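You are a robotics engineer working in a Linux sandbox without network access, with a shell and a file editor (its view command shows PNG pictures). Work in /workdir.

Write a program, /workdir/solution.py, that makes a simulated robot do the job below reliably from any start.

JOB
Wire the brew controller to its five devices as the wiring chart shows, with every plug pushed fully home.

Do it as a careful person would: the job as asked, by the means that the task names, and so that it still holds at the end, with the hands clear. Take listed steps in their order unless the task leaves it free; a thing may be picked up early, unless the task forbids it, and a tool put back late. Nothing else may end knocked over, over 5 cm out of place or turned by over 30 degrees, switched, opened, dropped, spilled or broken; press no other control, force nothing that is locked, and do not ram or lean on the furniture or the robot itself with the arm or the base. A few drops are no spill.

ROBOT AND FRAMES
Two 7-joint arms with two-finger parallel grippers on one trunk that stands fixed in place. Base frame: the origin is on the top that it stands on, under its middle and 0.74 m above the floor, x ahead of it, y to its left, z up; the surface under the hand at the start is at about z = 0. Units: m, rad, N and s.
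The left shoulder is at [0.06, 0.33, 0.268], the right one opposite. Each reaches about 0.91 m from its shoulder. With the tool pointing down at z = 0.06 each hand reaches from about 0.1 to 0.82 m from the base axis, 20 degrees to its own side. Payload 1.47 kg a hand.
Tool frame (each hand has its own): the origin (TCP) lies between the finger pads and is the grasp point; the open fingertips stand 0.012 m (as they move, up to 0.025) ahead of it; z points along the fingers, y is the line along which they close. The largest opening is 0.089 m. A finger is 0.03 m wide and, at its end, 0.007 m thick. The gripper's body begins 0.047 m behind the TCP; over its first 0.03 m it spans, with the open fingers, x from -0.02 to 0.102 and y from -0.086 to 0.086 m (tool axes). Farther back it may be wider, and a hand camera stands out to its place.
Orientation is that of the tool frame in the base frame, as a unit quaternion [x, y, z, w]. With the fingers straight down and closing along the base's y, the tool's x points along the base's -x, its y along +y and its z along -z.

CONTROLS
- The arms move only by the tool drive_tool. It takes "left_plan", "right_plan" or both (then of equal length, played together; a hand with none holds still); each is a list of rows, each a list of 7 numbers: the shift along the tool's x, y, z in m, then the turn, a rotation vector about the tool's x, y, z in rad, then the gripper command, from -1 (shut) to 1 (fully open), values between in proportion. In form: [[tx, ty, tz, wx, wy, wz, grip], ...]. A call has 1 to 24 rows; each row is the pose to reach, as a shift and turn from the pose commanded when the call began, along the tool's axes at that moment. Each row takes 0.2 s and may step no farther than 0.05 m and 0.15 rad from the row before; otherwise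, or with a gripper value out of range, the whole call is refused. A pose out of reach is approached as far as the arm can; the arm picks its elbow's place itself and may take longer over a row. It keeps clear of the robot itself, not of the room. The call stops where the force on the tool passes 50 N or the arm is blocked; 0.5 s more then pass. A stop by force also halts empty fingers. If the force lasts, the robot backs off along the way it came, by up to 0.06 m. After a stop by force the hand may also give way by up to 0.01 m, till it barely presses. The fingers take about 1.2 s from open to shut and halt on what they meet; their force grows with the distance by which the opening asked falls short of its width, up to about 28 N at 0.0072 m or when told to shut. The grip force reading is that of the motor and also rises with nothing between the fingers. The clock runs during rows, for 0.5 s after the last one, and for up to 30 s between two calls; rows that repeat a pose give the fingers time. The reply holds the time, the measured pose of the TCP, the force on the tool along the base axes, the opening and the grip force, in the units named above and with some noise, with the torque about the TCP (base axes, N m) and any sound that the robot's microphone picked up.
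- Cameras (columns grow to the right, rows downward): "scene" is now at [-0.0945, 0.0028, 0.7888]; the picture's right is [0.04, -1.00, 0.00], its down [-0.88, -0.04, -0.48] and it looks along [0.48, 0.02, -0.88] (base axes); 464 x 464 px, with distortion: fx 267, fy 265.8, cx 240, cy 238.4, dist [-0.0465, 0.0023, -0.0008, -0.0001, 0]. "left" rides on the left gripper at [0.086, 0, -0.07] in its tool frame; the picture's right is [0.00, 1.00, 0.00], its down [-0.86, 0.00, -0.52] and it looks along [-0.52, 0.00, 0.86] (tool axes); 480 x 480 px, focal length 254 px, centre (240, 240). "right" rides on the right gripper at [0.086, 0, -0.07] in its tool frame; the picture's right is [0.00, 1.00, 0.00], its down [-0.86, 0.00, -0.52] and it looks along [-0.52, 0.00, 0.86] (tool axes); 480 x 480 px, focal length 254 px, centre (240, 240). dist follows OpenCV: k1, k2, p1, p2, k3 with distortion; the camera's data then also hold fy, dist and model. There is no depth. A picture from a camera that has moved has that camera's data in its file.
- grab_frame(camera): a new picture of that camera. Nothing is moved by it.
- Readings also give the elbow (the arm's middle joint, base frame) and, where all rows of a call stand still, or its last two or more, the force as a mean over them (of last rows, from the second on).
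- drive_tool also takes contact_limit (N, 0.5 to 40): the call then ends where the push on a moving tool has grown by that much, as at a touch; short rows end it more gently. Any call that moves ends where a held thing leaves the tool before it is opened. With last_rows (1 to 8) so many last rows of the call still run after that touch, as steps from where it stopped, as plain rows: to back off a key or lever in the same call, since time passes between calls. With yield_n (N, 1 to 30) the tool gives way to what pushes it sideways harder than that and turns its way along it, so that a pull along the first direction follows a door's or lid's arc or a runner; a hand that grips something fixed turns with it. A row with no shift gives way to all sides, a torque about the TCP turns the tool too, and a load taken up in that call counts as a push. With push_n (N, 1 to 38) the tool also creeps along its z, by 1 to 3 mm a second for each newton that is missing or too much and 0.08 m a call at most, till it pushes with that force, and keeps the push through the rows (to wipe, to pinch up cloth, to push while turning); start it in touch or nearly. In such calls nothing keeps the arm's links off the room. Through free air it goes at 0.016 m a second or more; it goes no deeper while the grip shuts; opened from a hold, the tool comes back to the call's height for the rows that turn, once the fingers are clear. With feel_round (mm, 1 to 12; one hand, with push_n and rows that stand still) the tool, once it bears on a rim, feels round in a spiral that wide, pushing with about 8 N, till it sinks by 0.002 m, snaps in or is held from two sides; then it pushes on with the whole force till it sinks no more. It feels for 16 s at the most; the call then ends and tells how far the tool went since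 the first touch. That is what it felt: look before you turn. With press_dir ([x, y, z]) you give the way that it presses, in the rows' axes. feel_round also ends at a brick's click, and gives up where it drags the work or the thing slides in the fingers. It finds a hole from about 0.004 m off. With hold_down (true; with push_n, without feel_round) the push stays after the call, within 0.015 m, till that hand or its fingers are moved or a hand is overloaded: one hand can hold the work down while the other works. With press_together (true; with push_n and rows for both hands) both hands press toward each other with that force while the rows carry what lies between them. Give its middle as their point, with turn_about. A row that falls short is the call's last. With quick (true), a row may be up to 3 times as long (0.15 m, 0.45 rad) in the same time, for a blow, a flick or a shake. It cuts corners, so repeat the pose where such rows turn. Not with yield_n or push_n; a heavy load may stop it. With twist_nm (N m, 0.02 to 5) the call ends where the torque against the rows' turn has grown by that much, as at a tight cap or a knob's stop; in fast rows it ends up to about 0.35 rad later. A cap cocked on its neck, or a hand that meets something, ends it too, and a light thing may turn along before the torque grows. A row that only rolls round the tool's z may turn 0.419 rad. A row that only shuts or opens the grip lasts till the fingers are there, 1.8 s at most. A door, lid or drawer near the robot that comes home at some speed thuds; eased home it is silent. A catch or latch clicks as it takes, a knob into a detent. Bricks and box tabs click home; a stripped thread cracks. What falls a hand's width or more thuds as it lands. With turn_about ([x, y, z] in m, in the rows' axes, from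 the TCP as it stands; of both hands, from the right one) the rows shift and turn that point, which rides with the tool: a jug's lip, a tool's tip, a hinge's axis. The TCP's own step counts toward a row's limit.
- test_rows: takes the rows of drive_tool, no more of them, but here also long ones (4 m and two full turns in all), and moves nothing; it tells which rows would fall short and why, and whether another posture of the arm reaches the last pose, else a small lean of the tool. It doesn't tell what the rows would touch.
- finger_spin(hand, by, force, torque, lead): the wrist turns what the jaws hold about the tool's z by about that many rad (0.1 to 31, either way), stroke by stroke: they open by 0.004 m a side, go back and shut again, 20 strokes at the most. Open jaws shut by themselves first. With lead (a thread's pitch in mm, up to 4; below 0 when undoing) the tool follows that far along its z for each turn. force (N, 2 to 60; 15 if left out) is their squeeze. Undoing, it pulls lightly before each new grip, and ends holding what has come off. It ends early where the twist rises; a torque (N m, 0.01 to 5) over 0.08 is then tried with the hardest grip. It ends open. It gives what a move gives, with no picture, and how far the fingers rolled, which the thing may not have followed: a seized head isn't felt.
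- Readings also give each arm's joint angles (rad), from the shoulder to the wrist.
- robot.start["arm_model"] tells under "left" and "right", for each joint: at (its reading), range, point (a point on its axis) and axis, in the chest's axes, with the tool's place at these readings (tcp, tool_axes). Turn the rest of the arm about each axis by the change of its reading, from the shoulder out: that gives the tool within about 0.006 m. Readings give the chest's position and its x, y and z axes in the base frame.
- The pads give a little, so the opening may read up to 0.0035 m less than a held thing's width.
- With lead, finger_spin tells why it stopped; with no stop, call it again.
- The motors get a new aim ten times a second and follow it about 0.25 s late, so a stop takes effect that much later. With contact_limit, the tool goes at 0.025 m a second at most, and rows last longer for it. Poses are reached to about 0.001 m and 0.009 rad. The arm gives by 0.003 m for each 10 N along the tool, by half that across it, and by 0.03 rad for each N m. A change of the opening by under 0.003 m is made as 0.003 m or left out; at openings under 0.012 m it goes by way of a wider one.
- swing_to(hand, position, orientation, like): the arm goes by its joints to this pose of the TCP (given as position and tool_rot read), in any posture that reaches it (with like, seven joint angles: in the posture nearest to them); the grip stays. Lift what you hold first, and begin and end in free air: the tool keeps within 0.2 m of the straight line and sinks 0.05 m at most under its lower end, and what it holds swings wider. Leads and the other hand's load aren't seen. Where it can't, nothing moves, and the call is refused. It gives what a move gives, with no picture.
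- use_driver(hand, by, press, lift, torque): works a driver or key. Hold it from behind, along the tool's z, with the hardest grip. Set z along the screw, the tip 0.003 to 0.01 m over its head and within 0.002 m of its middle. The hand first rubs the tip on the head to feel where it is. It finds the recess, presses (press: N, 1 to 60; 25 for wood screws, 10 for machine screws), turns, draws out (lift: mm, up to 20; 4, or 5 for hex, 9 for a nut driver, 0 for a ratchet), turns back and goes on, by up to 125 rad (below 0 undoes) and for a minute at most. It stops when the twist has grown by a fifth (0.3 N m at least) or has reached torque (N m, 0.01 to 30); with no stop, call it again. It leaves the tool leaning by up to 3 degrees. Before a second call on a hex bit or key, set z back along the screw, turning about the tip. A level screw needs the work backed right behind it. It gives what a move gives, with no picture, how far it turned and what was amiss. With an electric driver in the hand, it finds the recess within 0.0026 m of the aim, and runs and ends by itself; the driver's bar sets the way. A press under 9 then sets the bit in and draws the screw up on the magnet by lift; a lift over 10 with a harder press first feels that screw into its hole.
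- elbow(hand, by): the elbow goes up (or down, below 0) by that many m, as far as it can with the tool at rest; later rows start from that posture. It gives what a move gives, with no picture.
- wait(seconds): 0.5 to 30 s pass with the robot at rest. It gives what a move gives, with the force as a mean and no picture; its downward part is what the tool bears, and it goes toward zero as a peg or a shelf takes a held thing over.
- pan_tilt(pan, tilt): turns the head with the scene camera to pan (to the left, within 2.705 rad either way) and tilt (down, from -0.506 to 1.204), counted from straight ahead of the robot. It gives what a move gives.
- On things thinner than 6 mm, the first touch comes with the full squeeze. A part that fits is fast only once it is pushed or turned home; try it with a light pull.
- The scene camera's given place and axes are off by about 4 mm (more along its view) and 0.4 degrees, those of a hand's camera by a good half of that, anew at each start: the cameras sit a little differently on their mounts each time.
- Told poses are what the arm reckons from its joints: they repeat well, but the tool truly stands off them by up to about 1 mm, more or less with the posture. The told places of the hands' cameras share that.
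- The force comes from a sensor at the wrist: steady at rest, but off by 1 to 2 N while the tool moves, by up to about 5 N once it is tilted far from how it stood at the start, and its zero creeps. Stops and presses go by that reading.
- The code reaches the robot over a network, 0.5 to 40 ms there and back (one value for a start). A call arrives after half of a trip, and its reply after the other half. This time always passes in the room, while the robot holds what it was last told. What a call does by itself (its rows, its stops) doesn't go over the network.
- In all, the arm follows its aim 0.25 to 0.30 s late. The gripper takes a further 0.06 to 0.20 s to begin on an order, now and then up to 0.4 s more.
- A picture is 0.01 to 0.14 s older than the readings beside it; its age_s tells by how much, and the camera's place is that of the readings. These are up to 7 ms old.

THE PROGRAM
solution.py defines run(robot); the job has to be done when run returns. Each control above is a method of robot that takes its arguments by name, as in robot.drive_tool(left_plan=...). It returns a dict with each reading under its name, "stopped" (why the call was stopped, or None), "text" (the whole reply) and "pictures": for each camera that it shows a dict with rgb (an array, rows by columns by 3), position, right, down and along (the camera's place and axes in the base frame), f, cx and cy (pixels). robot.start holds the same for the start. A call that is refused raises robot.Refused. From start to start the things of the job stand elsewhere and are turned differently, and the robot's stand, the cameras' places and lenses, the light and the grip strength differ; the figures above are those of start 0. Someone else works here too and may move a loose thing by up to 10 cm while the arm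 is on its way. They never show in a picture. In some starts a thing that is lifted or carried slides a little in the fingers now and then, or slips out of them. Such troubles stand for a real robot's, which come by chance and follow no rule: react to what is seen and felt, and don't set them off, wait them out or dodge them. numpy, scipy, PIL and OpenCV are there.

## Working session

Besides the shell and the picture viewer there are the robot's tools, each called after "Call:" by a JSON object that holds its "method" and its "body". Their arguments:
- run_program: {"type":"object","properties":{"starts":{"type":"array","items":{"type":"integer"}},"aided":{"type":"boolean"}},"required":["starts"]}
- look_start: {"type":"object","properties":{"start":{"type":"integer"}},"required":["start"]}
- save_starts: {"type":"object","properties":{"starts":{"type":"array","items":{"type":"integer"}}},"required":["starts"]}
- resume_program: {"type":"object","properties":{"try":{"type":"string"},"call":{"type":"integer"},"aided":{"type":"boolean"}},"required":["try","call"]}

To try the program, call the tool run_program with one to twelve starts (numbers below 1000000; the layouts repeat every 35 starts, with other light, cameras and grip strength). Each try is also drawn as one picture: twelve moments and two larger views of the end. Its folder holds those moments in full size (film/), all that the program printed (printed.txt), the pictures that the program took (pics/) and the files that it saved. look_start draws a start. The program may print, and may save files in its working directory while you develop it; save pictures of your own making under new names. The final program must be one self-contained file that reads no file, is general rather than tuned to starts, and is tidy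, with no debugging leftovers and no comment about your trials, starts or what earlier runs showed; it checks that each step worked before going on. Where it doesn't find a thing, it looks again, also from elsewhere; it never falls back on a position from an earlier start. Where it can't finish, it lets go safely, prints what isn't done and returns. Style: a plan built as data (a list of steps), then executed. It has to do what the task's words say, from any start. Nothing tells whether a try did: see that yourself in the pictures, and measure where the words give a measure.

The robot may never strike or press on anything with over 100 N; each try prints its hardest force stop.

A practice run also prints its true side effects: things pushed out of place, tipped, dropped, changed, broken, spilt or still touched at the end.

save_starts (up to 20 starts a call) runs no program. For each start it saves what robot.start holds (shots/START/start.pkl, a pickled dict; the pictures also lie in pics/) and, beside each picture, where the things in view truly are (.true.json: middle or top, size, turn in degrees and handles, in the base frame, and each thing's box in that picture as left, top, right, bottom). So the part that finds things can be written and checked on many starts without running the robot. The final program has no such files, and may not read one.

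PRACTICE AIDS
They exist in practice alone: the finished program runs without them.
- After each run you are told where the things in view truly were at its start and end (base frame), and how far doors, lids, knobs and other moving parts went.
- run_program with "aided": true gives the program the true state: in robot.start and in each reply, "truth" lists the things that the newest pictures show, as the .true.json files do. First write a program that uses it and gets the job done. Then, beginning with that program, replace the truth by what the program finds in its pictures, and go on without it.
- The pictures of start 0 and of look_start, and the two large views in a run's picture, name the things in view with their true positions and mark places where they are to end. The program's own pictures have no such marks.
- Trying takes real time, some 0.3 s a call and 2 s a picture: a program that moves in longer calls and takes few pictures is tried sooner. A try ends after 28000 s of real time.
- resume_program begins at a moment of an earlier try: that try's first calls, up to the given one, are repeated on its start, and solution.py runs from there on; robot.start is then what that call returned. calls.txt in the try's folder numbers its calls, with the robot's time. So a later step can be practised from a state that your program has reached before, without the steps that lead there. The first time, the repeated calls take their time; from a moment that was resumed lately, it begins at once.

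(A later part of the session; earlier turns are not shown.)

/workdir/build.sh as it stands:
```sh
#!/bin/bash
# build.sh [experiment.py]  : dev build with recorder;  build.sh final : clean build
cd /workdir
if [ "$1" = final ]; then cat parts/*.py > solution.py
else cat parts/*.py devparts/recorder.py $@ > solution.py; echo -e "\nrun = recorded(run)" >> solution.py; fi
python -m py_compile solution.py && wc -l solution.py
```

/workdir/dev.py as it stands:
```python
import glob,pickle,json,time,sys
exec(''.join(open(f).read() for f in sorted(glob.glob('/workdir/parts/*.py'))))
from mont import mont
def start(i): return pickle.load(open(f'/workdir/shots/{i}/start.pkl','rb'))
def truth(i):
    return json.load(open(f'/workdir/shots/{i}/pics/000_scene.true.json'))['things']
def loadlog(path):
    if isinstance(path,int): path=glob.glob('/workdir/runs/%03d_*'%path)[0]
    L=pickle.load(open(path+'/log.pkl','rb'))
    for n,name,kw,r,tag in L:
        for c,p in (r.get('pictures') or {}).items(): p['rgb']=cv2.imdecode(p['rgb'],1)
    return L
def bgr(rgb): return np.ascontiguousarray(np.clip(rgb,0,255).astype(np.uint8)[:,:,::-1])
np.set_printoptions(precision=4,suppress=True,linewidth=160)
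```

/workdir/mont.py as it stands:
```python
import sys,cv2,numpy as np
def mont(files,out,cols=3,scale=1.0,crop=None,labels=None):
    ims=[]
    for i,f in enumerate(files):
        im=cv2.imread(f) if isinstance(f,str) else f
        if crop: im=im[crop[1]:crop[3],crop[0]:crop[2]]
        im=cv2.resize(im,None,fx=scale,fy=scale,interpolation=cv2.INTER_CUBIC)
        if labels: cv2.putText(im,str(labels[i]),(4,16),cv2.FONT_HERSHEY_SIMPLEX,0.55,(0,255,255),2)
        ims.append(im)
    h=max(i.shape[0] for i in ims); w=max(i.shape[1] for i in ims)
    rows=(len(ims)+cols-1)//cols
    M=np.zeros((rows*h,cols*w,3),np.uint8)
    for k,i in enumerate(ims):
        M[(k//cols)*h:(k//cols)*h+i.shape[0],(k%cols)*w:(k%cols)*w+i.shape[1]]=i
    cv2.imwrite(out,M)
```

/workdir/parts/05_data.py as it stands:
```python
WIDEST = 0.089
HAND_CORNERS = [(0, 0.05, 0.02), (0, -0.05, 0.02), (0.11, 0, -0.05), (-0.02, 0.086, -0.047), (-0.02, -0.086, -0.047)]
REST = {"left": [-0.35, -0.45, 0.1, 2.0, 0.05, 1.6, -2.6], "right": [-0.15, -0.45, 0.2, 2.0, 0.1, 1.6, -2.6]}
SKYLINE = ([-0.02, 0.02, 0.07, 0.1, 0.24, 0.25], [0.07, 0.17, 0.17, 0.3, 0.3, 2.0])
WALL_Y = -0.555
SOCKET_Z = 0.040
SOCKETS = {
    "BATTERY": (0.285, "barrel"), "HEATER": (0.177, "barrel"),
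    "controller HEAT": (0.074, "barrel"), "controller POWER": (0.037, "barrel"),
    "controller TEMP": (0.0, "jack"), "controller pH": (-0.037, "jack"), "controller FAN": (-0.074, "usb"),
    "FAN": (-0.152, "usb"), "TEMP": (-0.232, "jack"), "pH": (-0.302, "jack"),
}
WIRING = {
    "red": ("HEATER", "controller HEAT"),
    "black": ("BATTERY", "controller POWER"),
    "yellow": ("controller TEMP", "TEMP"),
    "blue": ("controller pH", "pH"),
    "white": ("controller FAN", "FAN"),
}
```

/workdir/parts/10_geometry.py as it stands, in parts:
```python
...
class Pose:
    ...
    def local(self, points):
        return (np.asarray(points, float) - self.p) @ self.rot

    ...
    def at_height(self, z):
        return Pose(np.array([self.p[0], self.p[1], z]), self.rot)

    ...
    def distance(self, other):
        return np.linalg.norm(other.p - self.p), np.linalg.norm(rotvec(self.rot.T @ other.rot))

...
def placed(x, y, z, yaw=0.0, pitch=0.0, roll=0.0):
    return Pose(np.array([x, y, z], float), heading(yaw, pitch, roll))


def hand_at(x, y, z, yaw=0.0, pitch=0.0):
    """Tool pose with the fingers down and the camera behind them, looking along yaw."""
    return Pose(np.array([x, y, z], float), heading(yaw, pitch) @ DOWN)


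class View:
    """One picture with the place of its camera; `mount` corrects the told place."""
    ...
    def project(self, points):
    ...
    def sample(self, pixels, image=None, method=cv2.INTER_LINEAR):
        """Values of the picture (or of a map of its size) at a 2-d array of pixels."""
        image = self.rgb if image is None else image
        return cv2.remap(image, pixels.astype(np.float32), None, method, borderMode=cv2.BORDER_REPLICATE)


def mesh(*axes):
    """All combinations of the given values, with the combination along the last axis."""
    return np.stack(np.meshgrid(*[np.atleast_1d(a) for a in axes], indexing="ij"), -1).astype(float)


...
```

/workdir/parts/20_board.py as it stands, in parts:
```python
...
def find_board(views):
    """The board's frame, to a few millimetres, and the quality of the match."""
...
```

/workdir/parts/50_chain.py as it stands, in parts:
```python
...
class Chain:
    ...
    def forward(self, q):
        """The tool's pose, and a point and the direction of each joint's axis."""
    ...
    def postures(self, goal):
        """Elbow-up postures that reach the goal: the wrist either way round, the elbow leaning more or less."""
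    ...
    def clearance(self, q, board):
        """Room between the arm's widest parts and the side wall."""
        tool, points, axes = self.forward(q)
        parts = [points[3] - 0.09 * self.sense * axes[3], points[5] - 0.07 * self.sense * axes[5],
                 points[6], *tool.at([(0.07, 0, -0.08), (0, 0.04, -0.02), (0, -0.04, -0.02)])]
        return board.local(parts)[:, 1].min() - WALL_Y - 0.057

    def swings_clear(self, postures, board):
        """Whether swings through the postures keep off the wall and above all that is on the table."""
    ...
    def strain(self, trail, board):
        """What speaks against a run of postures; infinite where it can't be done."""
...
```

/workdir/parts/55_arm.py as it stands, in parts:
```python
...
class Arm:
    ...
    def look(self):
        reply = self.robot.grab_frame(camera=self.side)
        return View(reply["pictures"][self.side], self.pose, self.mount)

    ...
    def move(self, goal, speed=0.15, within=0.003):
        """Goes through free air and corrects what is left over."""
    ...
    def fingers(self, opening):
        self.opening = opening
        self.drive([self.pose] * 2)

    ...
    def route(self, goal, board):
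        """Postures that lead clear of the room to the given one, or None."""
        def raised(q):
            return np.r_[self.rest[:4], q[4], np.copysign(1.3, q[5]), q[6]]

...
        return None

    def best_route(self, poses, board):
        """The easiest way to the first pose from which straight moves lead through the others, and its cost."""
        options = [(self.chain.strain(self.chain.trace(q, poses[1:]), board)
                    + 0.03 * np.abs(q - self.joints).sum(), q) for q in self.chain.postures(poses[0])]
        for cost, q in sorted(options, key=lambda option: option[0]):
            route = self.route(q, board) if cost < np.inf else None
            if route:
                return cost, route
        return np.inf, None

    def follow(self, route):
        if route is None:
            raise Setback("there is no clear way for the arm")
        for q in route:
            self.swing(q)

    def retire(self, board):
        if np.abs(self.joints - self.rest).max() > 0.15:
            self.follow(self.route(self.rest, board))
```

```bash
cd /workdir && python - <<'EOF'
s=open('parts/55_arm.py').read()
old=s[s.index('        for via in ([], [raised(goal)]'):s.index('    def best_route')]
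new='''        tucked = self.joints + (-0.5, 0, 0.5, 0, 0, 0, 0)
        for first in ([], [tucked], [raised(self.joints)]):
            for last in ([goal], [raised(goal), goal]):
                if self.chain.swings_clear([self.joints, *first, *last], board):
                    return first + last
        return None

'''
open('parts/55_arm.py','w').write(s.replace(old,new))
EOF
cat > t13.py <<'EOF'
from dev import *
B=pickle.load(open('boards.pkl','rb'))
class Fake:
    def __init__(s,i): s.start=start(i)
for i in (8,14,13,3,0,11):
    board=placed(*B[i]); a=Arm(Fake(i),'right'); print(i,a.route(a.rest,board))
    for g in (a.rest,a.joints+(-0.5,0,0.5,0,0,0,0),a.joints+(0,0,0.4,0,0,0,0),a.joints+(-0.5,0,0,0,0,0,0),a.joints+(0,0.3,0,0,0,0,0)):
        print('   ',np.array([a.chain.clearance(q,board) for q in np.linspace(a.joints,g,9)]),a.chain.forward(g)[0].p)
EOF
python t13.py
```

```text
8 [array([ 0.439, -0.229,  0.043,  2.129, -0.106,  1.22 , -2.611]), array([-0.15, -0.45,  0.2 ,  2.  ,  0.1 ,  1.6 , -2.6 ])]
    [0.0079 0.0031 0.0011 0.0019 0.0057 0.0125 0.0222 0.0348 0.0499] [ 0.3942 -0.2843  0.3879]
    [0.0079 0.0103 0.013  0.0158 0.0189 0.0221 0.0255 0.0291 0.0328] [ 0.4383 -0.1569  0.2841]
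    [0.0079 0.0122 0.0167 0.0214 0.0261 0.0309 0.0358 0.0407 0.0458] [ 0.3405 -0.0227  0.2836]
    [ 0.0079  0.005   0.0026  0.0007 -0.0008 -0.0019 -0.0024 -0.0025 -0.0022] [ 0.4755 -0.3554  0.2723]
    [0.0079 0.0166 0.0254 0.0342 0.043  0.0519 0.0608 0.0696 0.0785] [ 0.4279 -0.1652  0.1642]
14 [array([-0.15, -0.45,  0.2 ,  2.  ,  0.1 ,  1.6 , -2.6 ])]
    [0.0021 0.0014 0.0026 0.0057 0.0107 0.0175 0.026  0.0361 0.0476] [ 0.3943 -0.2846  0.388 ]
    [0.0021 0.0064 0.011  0.0159 0.0211 0.0265 0.0321 0.0379 0.0439] [ 0.3763 -0.1178  0.3058]
    [0.0021 0.0068 0.0115 0.0163 0.0212 0.0261 0.0311 0.0361 0.0412] [ 0.2676 -0.0112  0.309 ]
    [ 0.0021  0.0008 -0.0001 -0.0006 -0.0006 -0.0001  0.0008  0.0021  0.0039] [ 0.4386 -0.2915  0.3094]
    [0.0021 0.0098 0.0176 0.0254 0.0333 0.0411 0.049  0.0568 0.0647] [ 0.3705 -0.1179  0.1971]
13 [array([-0.15, -0.45,  0.2 ,  2.  ,  0.1 ,  1.6 , -2.6 ])]
    [0.0305 0.0235 0.0209 0.0229 0.0298 0.0414 0.0573 0.077  0.0997] [ 0.3943 -0.2846  0.3878]
    [0.0305 0.031  0.0319 0.0331 0.0347 0.0366 0.0388 0.0414 0.0443] [ 0.4372 -0.1519  0.3311]
    [0.0305 0.035  0.0395 0.0442 0.0489 0.0537 0.0586 0.0635 0.0684] [ 0.3383 -0.018   0.3241]
    [0.0305 0.0256 0.0213 0.0175 0.0143 0.0118 0.0098 0.0084 0.0076] [ 0.4811 -0.3492  0.2864]
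    [0.0305 0.0406 0.0508 0.0611 0.0716 0.0822 0.0929 0.1037 0.1145] [ 0.4382 -0.1497  0.2184]
3 [array([-0.15, -0.45,  0.2 ,  2.  ,  0.1 ,  1.6 , -2.6 ])]
    [0.0067 0.0077 0.0101 0.0137 0.0185 0.0245 0.0316 0.0397 0.0487] [ 0.3943 -0.2845  0.3879]
    [0.0067 0.0121 0.0178 0.0238 0.03   0.0364 0.043  0.0497 0.0565] [ 0.3737 -0.1296  0.3099]
    [0.0067 0.0112 0.0159 0.0207 0.0255 0.0304 0.0354 0.0404 0.0455] [ 0.2697 -0.0233  0.3151]
    [0.0067 0.0066 0.0069 0.0077 0.0088 0.0104 0.0124 0.0148 0.0176] [ 0.4294 -0.3012  0.3233]
    [0.0067 0.0131 0.0195 0.0259 0.0324 0.0389 0.0454 0.0518 0.0583] [ 0.3702 -0.1278  0.2114]
0 [array([-0.15, -0.45,  0.2 ,  2.  ,  0.1 ,  1.6 , -2.6 ])]
    [0.0067 0.0121 0.0201 0.0303 0.0425 0.0562 0.071  0.0863 0.1018] [ 0.3942 -0.2844  0.3879]
    [0.0067 0.0107 0.0153 0.0204 0.0259 0.032  0.0385 0.0454 0.0527] [ 0.356  -0.1609  0.3543]
    [0.0067 0.011  0.0154 0.0199 0.0245 0.0291 0.0338 0.0385 0.0432] [ 0.2669 -0.0587  0.3531]
    [0.0067 0.0055 0.0048 0.0049 0.0055 0.0069 0.0088 0.0114 0.0145] [ 0.4055 -0.3207  0.3325]
    [0.0067 0.0154 0.0241 0.033  0.0421 0.0512 0.0604 0.0697 0.0791] [ 0.3616 -0.1512  0.2408]
11 [array([-0.15, -0.45,  0.2 ,  2.  ,  0.1 ,  1.6 , -2.6 ])]
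    [0.0114 0.0166 0.0273 0.0426 0.0615 0.0829 0.1056 0.1283 0.1498] [ 0.3944 -0.2844  0.3881]
    [0.0114 0.0127 0.0147 0.0172 0.0205 0.0244 0.0289 0.0341 0.0399] [ 0.3923 -0.2355  0.4036]
    [0.0114 0.0153 0.0192 0.0232 0.0273 0.0315 0.0357 0.0399 0.0442] [ 0.3325 -0.1106  0.3918]
    [0.0114 0.0081 0.0055 0.0038 0.003  0.0029 0.0037 0.0053 0.0078] [ 0.4195 -0.3989  0.3292]
    [0.0114 0.0198 0.0285 0.0374 0.0465 0.0558 0.0653 0.075  0.0849] [ 0.4106 -0.2084  0.2731]
```

```bash
cd /workdir && cat > devparts/survey.py <<'EOF'
def run(robot):
    rng=np.random.default_rng(int(robot.start['left_position'][0]*1e4))
    board,score=find_board([View(p) for p in robot.start['pictures'].values()])
    arms={s:Arm(robot,s) for s in ('left','right')}
    for a in arms.values(): a.retire(board)
    robot.tag='scene'; robot.grab_frame(camera='scene')
    plugs=[t for t in robot.truth if t['name'].endswith('plug')]
    print(len(plugs),'plugs')
    for side,views,highs in (('left',[(0.23,0.2),(0.04,-0.35),(0.04,0.45)],[0.03,0.25]),('right',[(-0.23,-0.3),(-0.04,0.3),(-0.04,-0.45)],[-0.03,-0.25])):
        a=arms[side]
        def go(g):
            r=a.best_route([g],board)[1]; a.follow(r)
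            print(side,robot.tag,len(r),'dq',np.abs(a.joints-r[-1]).max().round(3),np.round(a.pose.distance(g),4))
        for y,yaw in views:
            robot.tag='board'; go(board@placed(0,y,0,yaw)@hand_at(-0.045,0,0.115,0,0.3)); a.look()
        for y in highs:
            robot.tag='high'; go(board@hand_at(-0.14,y,0.21,0.3*np.sign(y)*(abs(y)>0.1))); a.look()
        a.fingers(0.024)
        for t in sorted(plugs,key=lambda t:t['centre'][1]):
            x,y,_=t['centre']
            if (board.local(t['centre'])[1]>0.03)!=(side=='left'): continue
            robot.tag='hover '+t['name']
            g=hand_at(x,y,0.09,np.radians(t['yaw']+90)+rng.normal()*0.05)@Pose(np.array([0.008+rng.normal()*0.002,rng.normal()*0.002,0]),np.eye(3))
            c,r=a.best_route([g.at_height(0.17),g],board)
            if r is None: print('no route',t); continue
            a.follow(r); dq=np.abs(a.joints-r[-1]).max(); a.move(g); a.look(); a.move(g.at_height(0.17))
            print(side,robot.tag,len(r),np.round(r[-1],1),'dq %.3f'%dq)
        if side=='right':
            robot.tag='flip'
            g=board@hand_at(-0.1,-0.05,0.17); 
            qs=[q for q in a.chain.postures(g) if q[5]<0 and a.chain.strain([q],board)<9]
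            q=min(qs,key=lambda q:a.chain.strain([q],board)); r=a.route(q,board); print('flip',r)
            a.follow(r); print(a.joints); a.look()
            a.move(board@hand_at(-0.06,-0.3,0.10)); print(a.joints); a.look(); a.move(a.pose.at_height(0.18))
        a.retire(board)
    print(robot.last['clock'])
EOF
./build.sh devparts/survey.py
```

```text
513 solution.py
```

Call:
{"method": "run_program", "body": {"starts": [8], "aided": true}}

```text
start 8: the program ran to its end; ended at 70 s after 67 calls; force stops 0; side effects: none; picture: runs/009_start8/film.png
truly, at the start (base frame, m): red lead middle [0.252, 0.285, 0.003]; red plug middle [0.364, 0.357, 0.007], turned -72.0 degrees; red plug middle [0.385, 0.292, 0.007], turned -72.0 degrees; black lead middle [0.293, 0.096, 0.003]; black plug middle [0.38, 0.197, 0.007], turned -56.0 degrees; black plug middle [0.418, 0.14, 0.007], turned -56.0 degrees; blue lead middle [0.35, -0.078, 0.003]; blue plug middle [0.44, 0.023, 0.007], turned -57.0 degrees; blue plug middle [0.478, -0.034, 0.007], turned -57.0 degrees; white lead middle [0.225, 0.0, 0.003]; white plug middle [0.36, 0.016, 0.007], turned -92.0 degrees; white plug middle [0.346, -0.019, 0.007], turned -89.0 degrees; yellow lead middle [0.227, -0.12, 0.004]; yellow plug middle [0.359, -0.153, 0.007], turned -118.0 degrees; yellow plug middle [0.325, -0.211, 0.007], turned -120.0 degrees; wiring chart middle [0.731, 0.05, 0.133], turned -90.0 degrees
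truly, at the end (base frame, m): red lead middle [0.252, 0.285, 0.003]; red plug middle [0.364, 0.357, 0.007], turned -72.0 degrees; red plug middle [0.385, 0.292, 0.007], turned -72.0 degrees; black lead middle [0.293, 0.096, 0.003]; black plug middle [0.38, 0.197, 0.007], turned -56.0 degrees; black plug middle [0.418, 0.14, 0.007], turned -56.0 degrees; blue lead middle [0.35, -0.078, 0.003]; blue plug middle [0.44, 0.023, 0.007], turned -57.0 degrees; blue plug middle [0.478, -0.034, 0.007], turned -57.0 degrees; white lead middle [0.225, 0.0, 0.003]; white plug middle [0.36, 0.016, 0.007], turned -92.0 degrees; white plug middle [0.346, -0.019, 0.007], turned -89.0 degrees; yellow lead middle [0.227, -0.12, 0.004]; yellow plug middle [0.359, -0.153, 0.007], turned -118.0 degrees; yellow plug middle [0.325, -0.211, 0.007], turned -120.0 degrees; wiring chart middle [0.731, 0.05, 0.133], turned -90.0 degrees
10 plugs
left board 1 dq 0.01 [0.0004 0.0015]
left board 1 dq 0.185 [0.0011 0.0048]
left board 1 dq 0.073 [0.0008 0.0041]
left high 1 dq 0.014 [0.0009 0.004 ]
left high 1 dq 0.007 [0.0008 0.0021]
left hover black plug 1 [ 0.5 -0.1 -0.   2.4 -0.   0.9 -2. ] dq 0.029
left hover black plug 1 [ 0.4 -0.3  0.   2.6  0.   0.9 -2.2] dq 0.016
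left hover red plug 1 [ 0.1 -0.4  0.   2.6  0.   0.9 -2.6] dq 0.029
left hover red plug 1 [ 0.3 -0.6 -0.4  2.7 -0.2  1.  -2.8] dq 0.015
right board 1 dq 0.067 [0.0006 0.0051]
right board 1 dq 0.016 [0.0009 0.0049]
right board 1 dq 0.01 [0.0007 0.0018]
right high 1 dq 0.067 [0.0002 0.0066]
right high 1 dq 0.065 [0.0002 0.0046]
right hover yellow plug 1 [-0.1 -0.7  0.6  2.7  0.4  1.1 -2.5] dq 0.012
right hover yellow plug 1 [-0.1 -0.4  0.6  2.6  0.3  1.  -2.3] dq 0.008
right hover blue plug 1 [-0.4  0.3  1.   2.  -0.3  1.  -2.9] dq 0.010
right hover white plug 1 [ 0.9 -0.1 -0.   2.3 -0.   0.9 -2.4] dq 0.038
right hover white plug 1 [ 0.9  0.  -0.   2.2  0.   0.9 -2.2] dq 0.094
right hover blue plug 1 [ 0.4  0.2  0.4  2.  -0.1  1.  -2.9] dq 0.008
flip None
Traceback (most recent call last):
  File "solution.py", line 472, in run
    try: fn(R)
         ~~^^^
  File "solution.py", line 508, in run
    a.follow(r); print(a.joints); a.look()
    ~~~~~~~~^^^
  File "solution.py", line 434, in follow
    raise Setback("there is no clear way for the arm")
<run_path>.Setback: there is no clear way for the arm
Traceback (most recent call last):
  File "solution.py", line 472, in run
    try: fn(R)
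         ~~^^^
  File "solution.py", line 508, in run
    a.follow(r); print(a.joints); a.look()
    ~~~~~~~~^^^
  File "solution.py", line 434, in follow
    raise Setback("there is no clear way for the arm")
<run_path>.Setback: there is no clear way for the arm
```

```bash
cd /workdir && cat > t14.py <<'EOF'
from dev import *
B=pickle.load(open('boards.pkl','rb'))
class Fake:
    def __init__(s,i): s.start=start(i)
i=8; board=placed(*B[i]); a=Arm(Fake(i),'right')
g=board@hand_at(-0.1,-0.05,0.17)
qs=[q for q in a.chain.postures(g) if q[5]<0]
for q in qs: print(q,a.chain.strain([q],board))
q=min(qs,key=lambda q:a.chain.strain([q],board))
for base in ([-0.15,-0.45,0.2,2.0],[0.1,-0.4,0.5,2.1],[0.0,-0.5,0.6,2.3]):
  print(base)
  A=np.r_[base,0.1,1.3,-2.6]; Bq=np.r_[base,q[4],-1.3,q[6]]
  for x in np.linspace(A,Bq,9):
    T=a.chain.forward(x)[0]; print('  ',board.local(T.p),round(a.chain.clearance(x,board),3))
L=loadlog(9)
ims=[bgr(p['rgb'])[::-1,::-1] if c!='scene' else bgr(p['rgb']) for n,name,kw,r,tag in L[1:] for c,p in (r.get('pictures') or {}).items()]
mont(ims[:12],'tmp/a.png',4,0.8)
mont(ims,'tmp/b.png',7,0.5)
EOF
python t14.py
```

```text
[ 0.8634  0.6291 -0.1858  1.3389 -3.0239 -1.1843  0.6679] 1.1730439897538474
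[ 1.0469  0.6666 -0.5038  1.3492 -2.8165 -1.2073  0.5187] 0.49176452994071257
[ 1.2105  0.7432 -0.8127  1.3695 -2.5987 -1.2571  0.3654] 0.5085492586835347
[ 1.3013  0.8192 -1.0098  1.3881 -2.4466 -1.3097  0.2623] 0.5254707794371942
[ 1.3724  0.9165 -1.1969  1.4096 -2.2902 -1.3813  0.1623] 0.5665966935336617
[ 1.4202  1.0343 -1.3727  1.4322 -2.1318 -1.4738  0.0706] 0.6420429313052695
[ 1.4427  1.1686 -1.5372  1.453  -1.9739 -1.5862 -0.0066] 0.7337301823236355
[ 0.4874  0.6584  0.454   1.3468  2.8498 -1.2021  0.9635] 0.489792001603041
[ 0.3198  0.7285  0.7648  1.3653  2.6338 -1.2471  1.1163] 0.5059183275792117
[ 0.225   0.7996  0.9639  1.383   2.4829 -1.2957  1.2194] 0.5213303856372511
[ 0.149   0.8919  1.1535  1.404   2.3273 -1.3626  1.3205] 0.5512343209999869
[ 0.0954  1.005   1.332   1.4265  2.1691 -1.45    1.4148] 0.6226794820200363
[ 0.0669  1.1359  1.4991  1.4479  2.0109 -1.558   1.496 ] 0.7106909616926982
[-0.15, -0.45, 0.2, 2.0]
   [-0.0487 -0.3335  0.4203] 0.05
   [ 0.0109 -0.2781  0.4871] 0.05
   [ 0.0508 -0.276   0.5712] 0.05
   [ 0.0672 -0.327   0.6359] 0.05
   [ 0.0582 -0.408   0.6529] 0.05
   [ 0.0238 -0.4832  0.6144] -0.028
   [-0.0332 -0.5198  0.5363] -0.033
   [-0.1076 -0.5017  0.4516] -0.027
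   [-0.1918 -0.4364  0.396 ] 0.043
[0.1, -0.4, 0.5, 2.1]
   [-0.1361 -0.1381  0.3356] 0.06
   [-0.1052 -0.05    0.3843] 0.06
   [-0.063  -0.0141  0.4591] 0.06
   [-0.0169 -0.0386  0.5249] 0.06
   [ 0.0171 -0.1096  0.5519] 0.06
   [ 0.0206 -0.1977  0.5285] 0.06
   [-0.0187 -0.2704  0.4664] 0.06
   [-0.1007 -0.3052  0.3949] 0.06
   [-0.2114 -0.2988  0.3485] 0.06
[0.0, -0.5, 0.6, 2.3]
   [-0.1696 -0.1828  0.2731] 0.072
   [-0.131  -0.0908  0.3068] 0.072
   [-0.082  -0.0475  0.3732] 0.072
   [-0.0329 -0.0653  0.4389] 0.072
   [-0.0009 -0.1338  0.4737] 0.072
   [-0.0035 -0.2244  0.4629] 0.072
   [-0.0505 -0.3025  0.4141] 0.072
   [-0.1388 -0.3419  0.3533] 0.072
   [-0.2518 -0.3353  0.3132] 0.072
```

View /workdir/tmp/a.png

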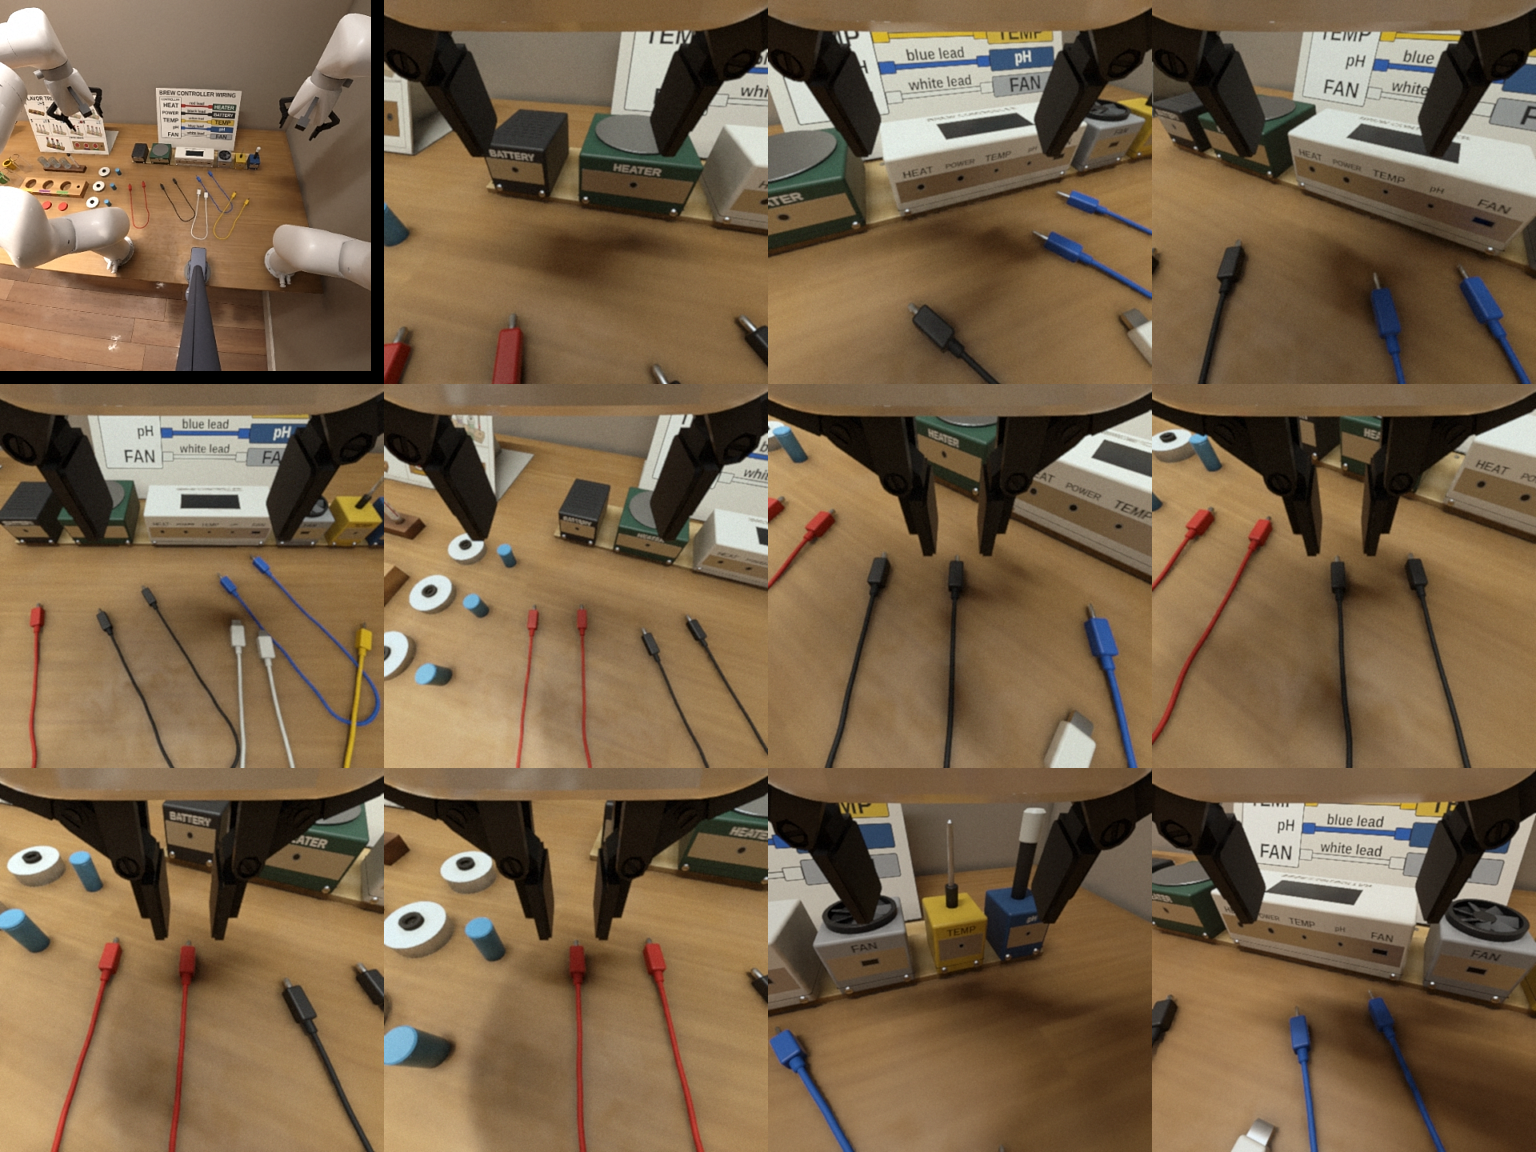

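```bash
cd /workdir && sed -i 's/return np.r_\[self.rest\[:4\], q\[4\]/return np.r_[RAISED, q[4]/' parts/55_arm.py && sed -i 's/^SKYLINE/RAISED = [0.1, -0.4, 0.5, 2.1]\nSKYLINE/' parts/05_data.py && python - <<'EOF'
s=open('devparts/survey.py').read()
s=s.replace("            print(side,robot.tag,len(r),'dq',np.abs(a.joints-r[-1]).max().round(3),np.round(a.pose.distance(g),4))\n","")
s=s.replace("            print(side,robot.tag,len(r),np.round(r[-1],1),'dq %.3f'%dq)\n","            if dq>0.2 or len(r)>1: print(side,robot.tag,len(r),np.round(r[-1],1),'dq %.3f'%dq)\n")
s=s.replace("print('flip',r)","print('flip',len(r),np.round(q,2))").replace("g=board@hand_at(-0.1,-0.05,0.17)","g=board@hand_at(-0.1,-0.1,0.17)")
open('devparts/survey.py','w').write(s)
EOF
./build.sh devparts/survey.py
```

```text
513 solution.py
```

Call:
{"method": "run_program", "body": {"starts": [0,1,2,3,4,9], "aided": true}}

```text
start 0: the program ran to its end; ended at 88 s after 81 calls; force stops 0; side effects: none; picture: runs/010_start0/film.png
truly, at the start (base frame, m): red lead middle [0.263, 0.216, 0.003]; red plug middle [0.388, 0.271, 0.007], turned -79.0 degrees; red plug middle [0.391, 0.205, 0.007], turned -80.0 degrees; black lead middle [0.279, 0.141, 0.004]; black plug middle [0.403, 0.142, 0.007], turned -105.0 degrees; black plug middle [0.404, 0.079, 0.007], turned -105.0 degrees; blue lead middle [0.296, 0.038, 0.003]; blue plug middle [0.431, 0.027, 0.007], turned -109.0 degrees; blue plug middle [0.409, -0.037, 0.007], turned -109.0 degrees; white lead middle [0.261, -0.125, 0.003]; white plug middle [0.391, -0.095, 0.007], turned -92.0 degrees; white plug middle [0.388, -0.163, 0.007], turned -92.0 degrees; yellow lead middle [0.175, -0.219, 0.003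]; yellow plug middle [0.309, -0.208, 0.007], turned -100.0 degrees; yellow plug middle [0.298, -0.275, 0.007], turned -100.0 degrees; airlock bell middle [0.395, 0.385, 0.019], turned -90.0 degrees
truly, at the end (base frame, m): red lead middle [0.263, 0.216, 0.003]; red plug middle [0.388, 0.271, 0.007], turned -79.0 degrees; red plug middle [0.391, 0.205, 0.007], turned -80.0 degrees; black lead middle [0.279, 0.141, 0.004]; black plug middle [0.403, 0.142, 0.007], turned -105.0 degrees; black plug middle [0.404, 0.079, 0.007], turned -105.0 degrees; blue lead middle [0.296, 0.038, 0.003]; blue plug middle [0.431, 0.027, 0.007], turned -109.0 degrees; blue plug middle [0.409, -0.037, 0.007], turned -109.0 degrees; white lead middle [0.261, -0.125, 0.003]; white plug middle [0.391, -0.095, 0.007], turned -92.0 degrees; white plug middle [0.388, -0.163, 0.007], turned -92.0 degrees; yellow lead middle [0.175, -0.219, 0.003]; yellow plug middle [0.309, -0.208, 0.007], turned -100.0 degrees; yellow plug middle [0.298, -0.275, 0.007], turned -100.0 degrees; airlock bell middle [0.395, 0.385, 0.019], turned -90.0 degrees
10 plugs
flip 2 [ 1.36  0.38 -0.91  1.89 -2.8  -1.04  0.31]
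[ 1.353  0.377 -0.897  1.89  -2.801 -1.038  0.318]
[ 0.817  0.367 -0.895  2.133 -2.744 -0.81  -0.323]
88.2

start 1: the program ran to its end; ended at 112 s after 87 calls; force stops 0; side effects: none; picture: runs/010_start1/film.png
truly, at the start (base frame, m): red lead middle [0.321, 0.371, 0.003]; red plug middle [0.453, 0.389, 0.007], turned -97.0 degrees; red plug middle [0.445, 0.321, 0.007], turned -97.0 degrees; black lead middle [0.348, 0.117, 0.004]; black plug middle [0.444, 0.212, 0.007], turned -62.0 degrees; black plug middle [0.475, 0.151, 0.007], turned -61.0 degrees; blue lead middle [0.335, 0.083, 0.005]; blue plug middle [0.472, 0.075, 0.007], turned -109.0 degrees; blue plug middle [0.447, 0.013, 0.007], turned -103.0 degrees; white lead middle [0.277, -0.03, 0.003]; white plug middle [0.41, -0.032, 0.007], turned -106.0 degrees; white plug middle [0.391, -0.098, 0.007], turned -106.0 degrees; yellow lead middle [0.235, -0.116, 0.003]; yellow plug middle [0.366, -0.146, 0.007], turned -117.0 degrees; yellow plug middle [0.335, -0.207, 0.007], turned -117.0 degrees; airlock bell middle [0.355, 0.435, 0.019], turned -90.0 degrees
truly, at the end (base frame, m): red lead middle [0.321, 0.371, 0.003]; red plug middle [0.453, 0.389, 0.007], turned -97.0 degrees; red plug middle [0.445, 0.321, 0.007], turned -97.0 degrees; black lead middle [0.348, 0.117, 0.004]; black plug middle [0.444, 0.212, 0.007], turned -62.0 degrees; black plug middle [0.475, 0.151, 0.007], turned -61.0 degrees; blue lead middle [0.335, 0.083, 0.005]; blue plug middle [0.472, 0.075, 0.007], turned -109.0 degrees; blue plug middle [0.447, 0.013, 0.007], turned -103.0 degrees; white lead middle [0.277, -0.03, 0.003]; white plug middle [0.41, -0.032, 0.007], turned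 -106.0 degrees; white plug middle [0.391, -0.098, 0.007], turned -106.0 degrees; yellow lead middle [0.235, -0.116, 0.003]; yellow plug middle [0.366, -0.146, 0.007], turned -117.0 degrees; yellow plug middle [0.335, -0.207, 0.007], turned -117.0 degrees; airlock bell middle [0.355, 0.435, 0.019], turned -90.0 degrees
10 plugs
flip 2 [ 0.17  0.61  0.78  1.55  2.69 -1.17  1.05]
[ 0.166  0.606  0.784  1.56   2.686 -1.164  1.054]
[-0.358  0.508  0.754  1.906  2.7   -0.895  0.627]
111.5

start 2: the program ran to its end; ended at 93 s after 79 calls; force stops 0; side effects: none; picture: runs/010_start2/film.png
truly, at the start (base frame, m): red lead middle [0.215, 0.213, 0.003]; red plug middle [0.347, 0.226, 0.007], turned -99.0 degrees; red plug middle [0.336, 0.159, 0.007], turned -99.0 degrees; black lead middle [0.229, -0.066, 0.004]; black plug middle [0.336, 0.019, 0.007], turned -63.0 degrees; black plug middle [0.355, -0.045, 0.007], turned -69.0 degrees; blue lead middle [0.346, 0.0, 0.003]; blue plug middle [0.472, 0.049, 0.007], turned -83.0 degrees; blue plug middle [0.48, -0.019, 0.007], turned -84.0 degrees; white lead middle [0.303, -0.126, 0.004]; white plug middle [0.425, -0.156, 0.007], turned -126.0 degrees; white plug middle [0.403, -0.221, 0.007], turned -119.0 degrees; yellow lead middle [0.339, -0.182, 0.003]; yellow plug middle [0.467, -0.225, 0.007], turned -123.0 degrees; yellow plug middle [0.43, -0.282, 0.007], turned -123.0 degrees; airlock bell middle [0.355, 0.335, 0.019], turned -90.0 degrees
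truly, at the end (base frame, m): red lead middle [0.215, 0.213, 0.003]; red plug middle [0.347, 0.226, 0.007], turned -99.0 degrees; red plug middle [0.336, 0.159, 0.007], turned -99.0 degrees; black lead middle [0.229, -0.066, 0.004]; black plug middle [0.336, 0.019, 0.007], turned -63.0 degrees; black plug middle [0.355, -0.045, 0.007], turned -69.0 degrees; blue lead middle [0.346, 0.0, 0.003]; blue plug middle [0.472, 0.049, 0.007], turned -83.0 degrees; blue plug middle [0.48, -0.019, 0.007], turned -84.0 degrees; white lead middle [0.303, -0.126, 0.004]; white plug middle [0.425, -0.156, 0.007], turned -126.0 degrees; white plug middle [0.403, -0.221, 0.007], turned -119.0 degrees; yellow lead middle [0.339, -0.182, 0.003]; yellow plug middle [0.467, -0.225, 0.007], turned -123.0 degrees; yellow plug middle [0.43, -0.282, 0.007], turned -123.0 degrees; stick thermometer middle [0.455, 0.55, 0.067], turned -90.0 degrees
10 plugs
flip 1 [ 1.05  0.4  -0.76  1.81 -2.82 -1.05  0.18]
[ 1.061  0.41  -0.785  1.812 -2.805 -1.058  0.155]
[ 0.52   0.496 -0.763  1.92  -2.709 -0.892 -0.449]
92.9

start 3: the program ran to its end; ended at 113 s after 90 calls; force stops 0; side effects: none; picture: runs/010_start3/film.png
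truly, at the start (base frame, m): red lead middle [0.297, 0.262, 0.005]; red plug middle [0.387, 0.359, 0.007], turned -53.0 degrees; red plug middle [0.421, 0.306, 0.007], turned -57.0 degrees; black lead middle [0.303, 0.259, 0.004]; black plug middle [0.443, 0.252, 0.007], turned -106.0 degrees; black plug middle [0.408, 0.189, 0.007], turned -105.0 degrees; blue lead middle [0.27, 0.131, 0.003]; blue plug middle [0.405, 0.146, 0.007], turned -98.0 degrees; blue plug middle [0.395, 0.078, 0.007], turned -98.0 degrees; white lead middle [0.202, 0.007, 0.003]; white plug middle [0.324, 0.061, 0.007], turned -81.0 degrees; white plug middle [0.334, -0.007, 0.007], turned -81.0 degrees; yellow lead middle [0.241, -0.284, 0.003]; yellow plug middle [0.333, -0.184, 0.007], turned -57.0 degrees; yellow plug middle [0.369, -0.241, 0.007], turned -57.0 degrees; airlock bell middle [0.395, 0.435, 0.019], turned -90.0 degrees
truly, at the end (base frame, m): red lead middle [0.297, 0.262, 0.005]; red plug middle [0.387, 0.359, 0.007], turned -53.0 degrees; red plug middle [0.421, 0.306, 0.007], turned -57.0 degrees; black lead middle [0.303, 0.259, 0.004]; black plug middle [0.443, 0.252, 0.007], turned -106.0 degrees; black plug middle [0.408, 0.189, 0.007], turned -105.0 degrees; blue lead middle [0.27, 0.131, 0.003]; blue plug middle [0.405, 0.146, 0.007], turned -98.0 degrees; blue plug middle [0.395, 0.078, 0.007], turned -98.0 degrees; white lead middle [0.202, 0.007, 0.003]; white plug middle [0.324, 0.061, 0.007], turned -81.0 degrees; white plug middle [0.334, -0.007, 0.007], turned -81.0 degrees; yellow lead middle [0.241, -0.284, 0.003]; yellow plug middle [0.333, -0.184, 0.007], turned -57.0 degrees; yellow plug middle [0.369, -0.241, 0.007], turned -57.0 degrees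; airlock bell middle [0.395, 0.435, 0.019], turned -90.0 degrees
10 plugs
right hover white plug 1 [ 1.   0.1 -0.   2.1  0.   0.9 -2.3] dq 0.212
flip 2 [ 0.18  0.47  0.78  1.73  2.77 -1.09  1.08]
[ 0.178  0.468  0.782  1.738  2.772 -1.087  1.084]
[-0.353  0.367  0.724  2.077  2.812 -0.819  0.574]
112.9

start 4: the program ran to its end; ended at 99 s after 81 calls; force stops 0; side effects: none; picture: runs/010_start4/film.png
truly, at the start (base frame, m): red lead middle [0.262, 0.257, 0.003]; red plug middle [0.391, 0.287, 0.007], turned -92.0 degrees; red plug middle [0.389, 0.219, 0.007], turned -92.0 degrees; black lead middle [0.211, 0.136, 0.003]; black plug middle [0.337, 0.095, 0.007], turned -123.0 degrees; black plug middle [0.3, 0.038, 0.007], turned -123.0 degrees; blue lead middle [0.24, -0.012, 0.003]; blue plug middle [0.376, 0.024, 0.007], turned -101.0 degrees; blue plug middle [0.363, -0.043, 0.007], turned -101.0 degrees; white lead middle [0.271, -0.157, 0.007]; white plug middle [0.396, -0.119, 0.007], turned -90.0 degrees; white plug middle [0.396, -0.187, 0.007], turned -91.0 degrees; yellow lead middle [0.173, -0.185, 0.003]; yellow plug middle [0.307, -0.195, 0.007], turned -109.0 degrees; yellow plug middle [0.285, -0.259, 0.007], turned -109.0 degrees; wiring chart middle [0.626, 0.012, 0.133], turned -89.0 degrees
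truly, at the end (base frame, m): red lead middle [0.262, 0.257, 0.003]; red plug middle [0.391, 0.287, 0.007], turned -92.0 degrees; red plug middle [0.389, 0.219, 0.007], turned -92.0 degrees; black lead middle [0.211, 0.136, 0.003]; black plug middle [0.337, 0.095, 0.007], turned -123.0 degrees; black plug middle [0.3, 0.038, 0.007], turned -123.0 degrees; blue lead middle [0.24, -0.012, 0.003]; blue plug middle [0.376, 0.024, 0.007], turned -101.0 degrees; blue plug middle [0.363, -0.043, 0.007], turned -101.0 degrees; white lead middle [0.271, -0.157, 0.007]; white plug middle [0.396, -0.119, 0.007], turned -90.0 degrees; white plug middle [0.396, -0.187, 0.007], turned -91.0 degrees; yellow lead middle [0.173, -0.185, 0.003]; yellow plug middle [0.307, -0.195, 0.007], turned -109.0 degrees; yellow plug middle [0.285, -0.259, 0.007], turned -109.0 degrees; stick thermometer middle [0.355, 0.55, 0.067], turned -90.0 degrees
10 plugs
flip 2 [ 1.94  0.24 -1.49  2.18 -2.85 -0.96  0.29]
[ 1.953  0.25  -1.503  2.18  -2.838 -0.967  0.279]
[ 1.082  0.325 -1.337  2.342 -2.684 -0.777 -0.578]
99.2

start 9: the program ran to its end; ended at 112 s after 91 calls; force stops 0; side effects: none; picture: runs/010_start9/film.png
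truly, at the start (base frame, m): red lead middle [0.357, 0.233, 0.003]; red plug middle [0.492, 0.23, 0.007], turned -109.0 degrees; red plug middle [0.469, 0.165, 0.007], turned -109.0 degrees; black lead middle [0.288, 0.071, 0.003]; black plug middle [0.421, 0.076, 0.007], turned -103.0 degrees; black plug middle [0.406, 0.01, 0.007], turned -103.0 degrees; blue lead middle [0.31, -0.081, 0.003]; blue plug middle [0.443, -0.056, 0.007], turned -94.0 degrees; blue plug middle [0.438, -0.124, 0.007], turned -94.0 degrees; white lead middle [0.282, -0.245, 0.003]; white plug middle [0.397, -0.178, 0.007], turned -75.0 degrees; white plug middle [0.415, -0.244, 0.007], turned -75.0 degrees; yellow lead middle [0.327, -0.402, 0.003]; yellow plug middle [0.459, -0.376, 0.007], turned -94.0 degrees; yellow plug middle [0.455, -0.444, 0.007], turned -94.0 degrees; airlock bell middle [0.355, 0.285, 0.019], turned -90.0 degrees
truly, at the end (base frame, m): red lead middle [0.357, 0.233, 0.003]; red plug middle [0.492, 0.23, 0.007], turned -109.0 degrees; red plug middle [0.469, 0.165, 0.007], turned -109.0 degrees; black lead middle [0.288, 0.071, 0.003]; black plug middle [0.421, 0.076, 0.007], turned -103.0 degrees; black plug middle [0.406, 0.01, 0.007], turned -103.0 degrees; blue lead middle [0.31, -0.081, 0.003]; blue plug middle [0.443, -0.056, 0.007], turned -94.0 degrees; blue plug middle [0.438, -0.124, 0.007], turned -94.0 degrees; white lead middle [0.282, -0.245, 0.003]; white plug middle [0.397, -0.178, 0.007], turned -75.0 degrees; white plug middle [0.415, -0.244, 0.007], turned -75.0 degrees; yellow lead middle [0.327, -0.402, 0.003]; yellow plug middle [0.459, -0.376, 0.007], turned -94.0 degrees; yellow plug middle [0.455, -0.444, 0.007], turned -94.0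 degrees; stick thermometer middle [0.455, 0.5, 0.067], turned -90.0 degrees
10 plugs
flip 2 [ 1.05  0.35 -0.85  1.9  -2.84 -1.02  0.08]
[ 1.023  0.347 -0.827  1.899 -2.841 -1.025  0.082]
[ 0.41   0.504 -0.778  1.923 -2.688 -0.895 -0.574]
112.3
```

```bash
cd /workdir && cat >> dev.py <<'EOF'
def views_of(L,tagstart):
    out=[]
    for n,name,kw,r,tag in L[1:]:
        if name=='grab_frame' and tag.startswith(tagstart):
            c=kw['camera']
            tool=Pose(np.array(r[c+'_position']),Rotation.from_quat(r[c+'_tool_rot']).as_matrix()) if c!='scene' else None
            v=View(r['pictures'][c],tool); v.side=c; v.tag=tag; v.n=n; v.reply=r; out.append(v)
    return out
def board0(L): return find_board([View(p) for p in L[0][3]['pictures'].values()])[0]
EOF
cat > t15.py <<'EOF'
from dev import *
B=pickle.load(open('boards.pkl','rb'))
rows=[]
for i in (0,1,2,4):
    L=loadlog(f'runs/010_start{i}'); board=placed(*B[i])
    for v in views_of(L,'board'):
        y0={'left':0.33,'right':0.1}[v.side]
        P=board.at(mesh(0,y0-np.arange(0,0.44,0.0003),0.058-np.arange(0,0.038,0.0006))[0].transpose(1,0,2))
        rows.append(bgr(v.sample(v.project(P))*1.5))
mont(rows,'tmp/a.png',1)
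EOF
python t15.py
```

```text
Traceback (most recent call last):
  File "/workdir/t15.py", line 6, in <module>
    for v in views_of(L,'board'):
             ~~~~~~~~^^^^^^^^^^^
  File "/workdir/dev.py", line 20, in views_of
    tool=Pose(np.array(r[c+'_position']),Rotation.from_quat(r[c+'_tool_rot']).as_matrix()) if c!='scene' else None
                       ~^^^^^^^^^^^^^^^
KeyError: 'left_position'
```

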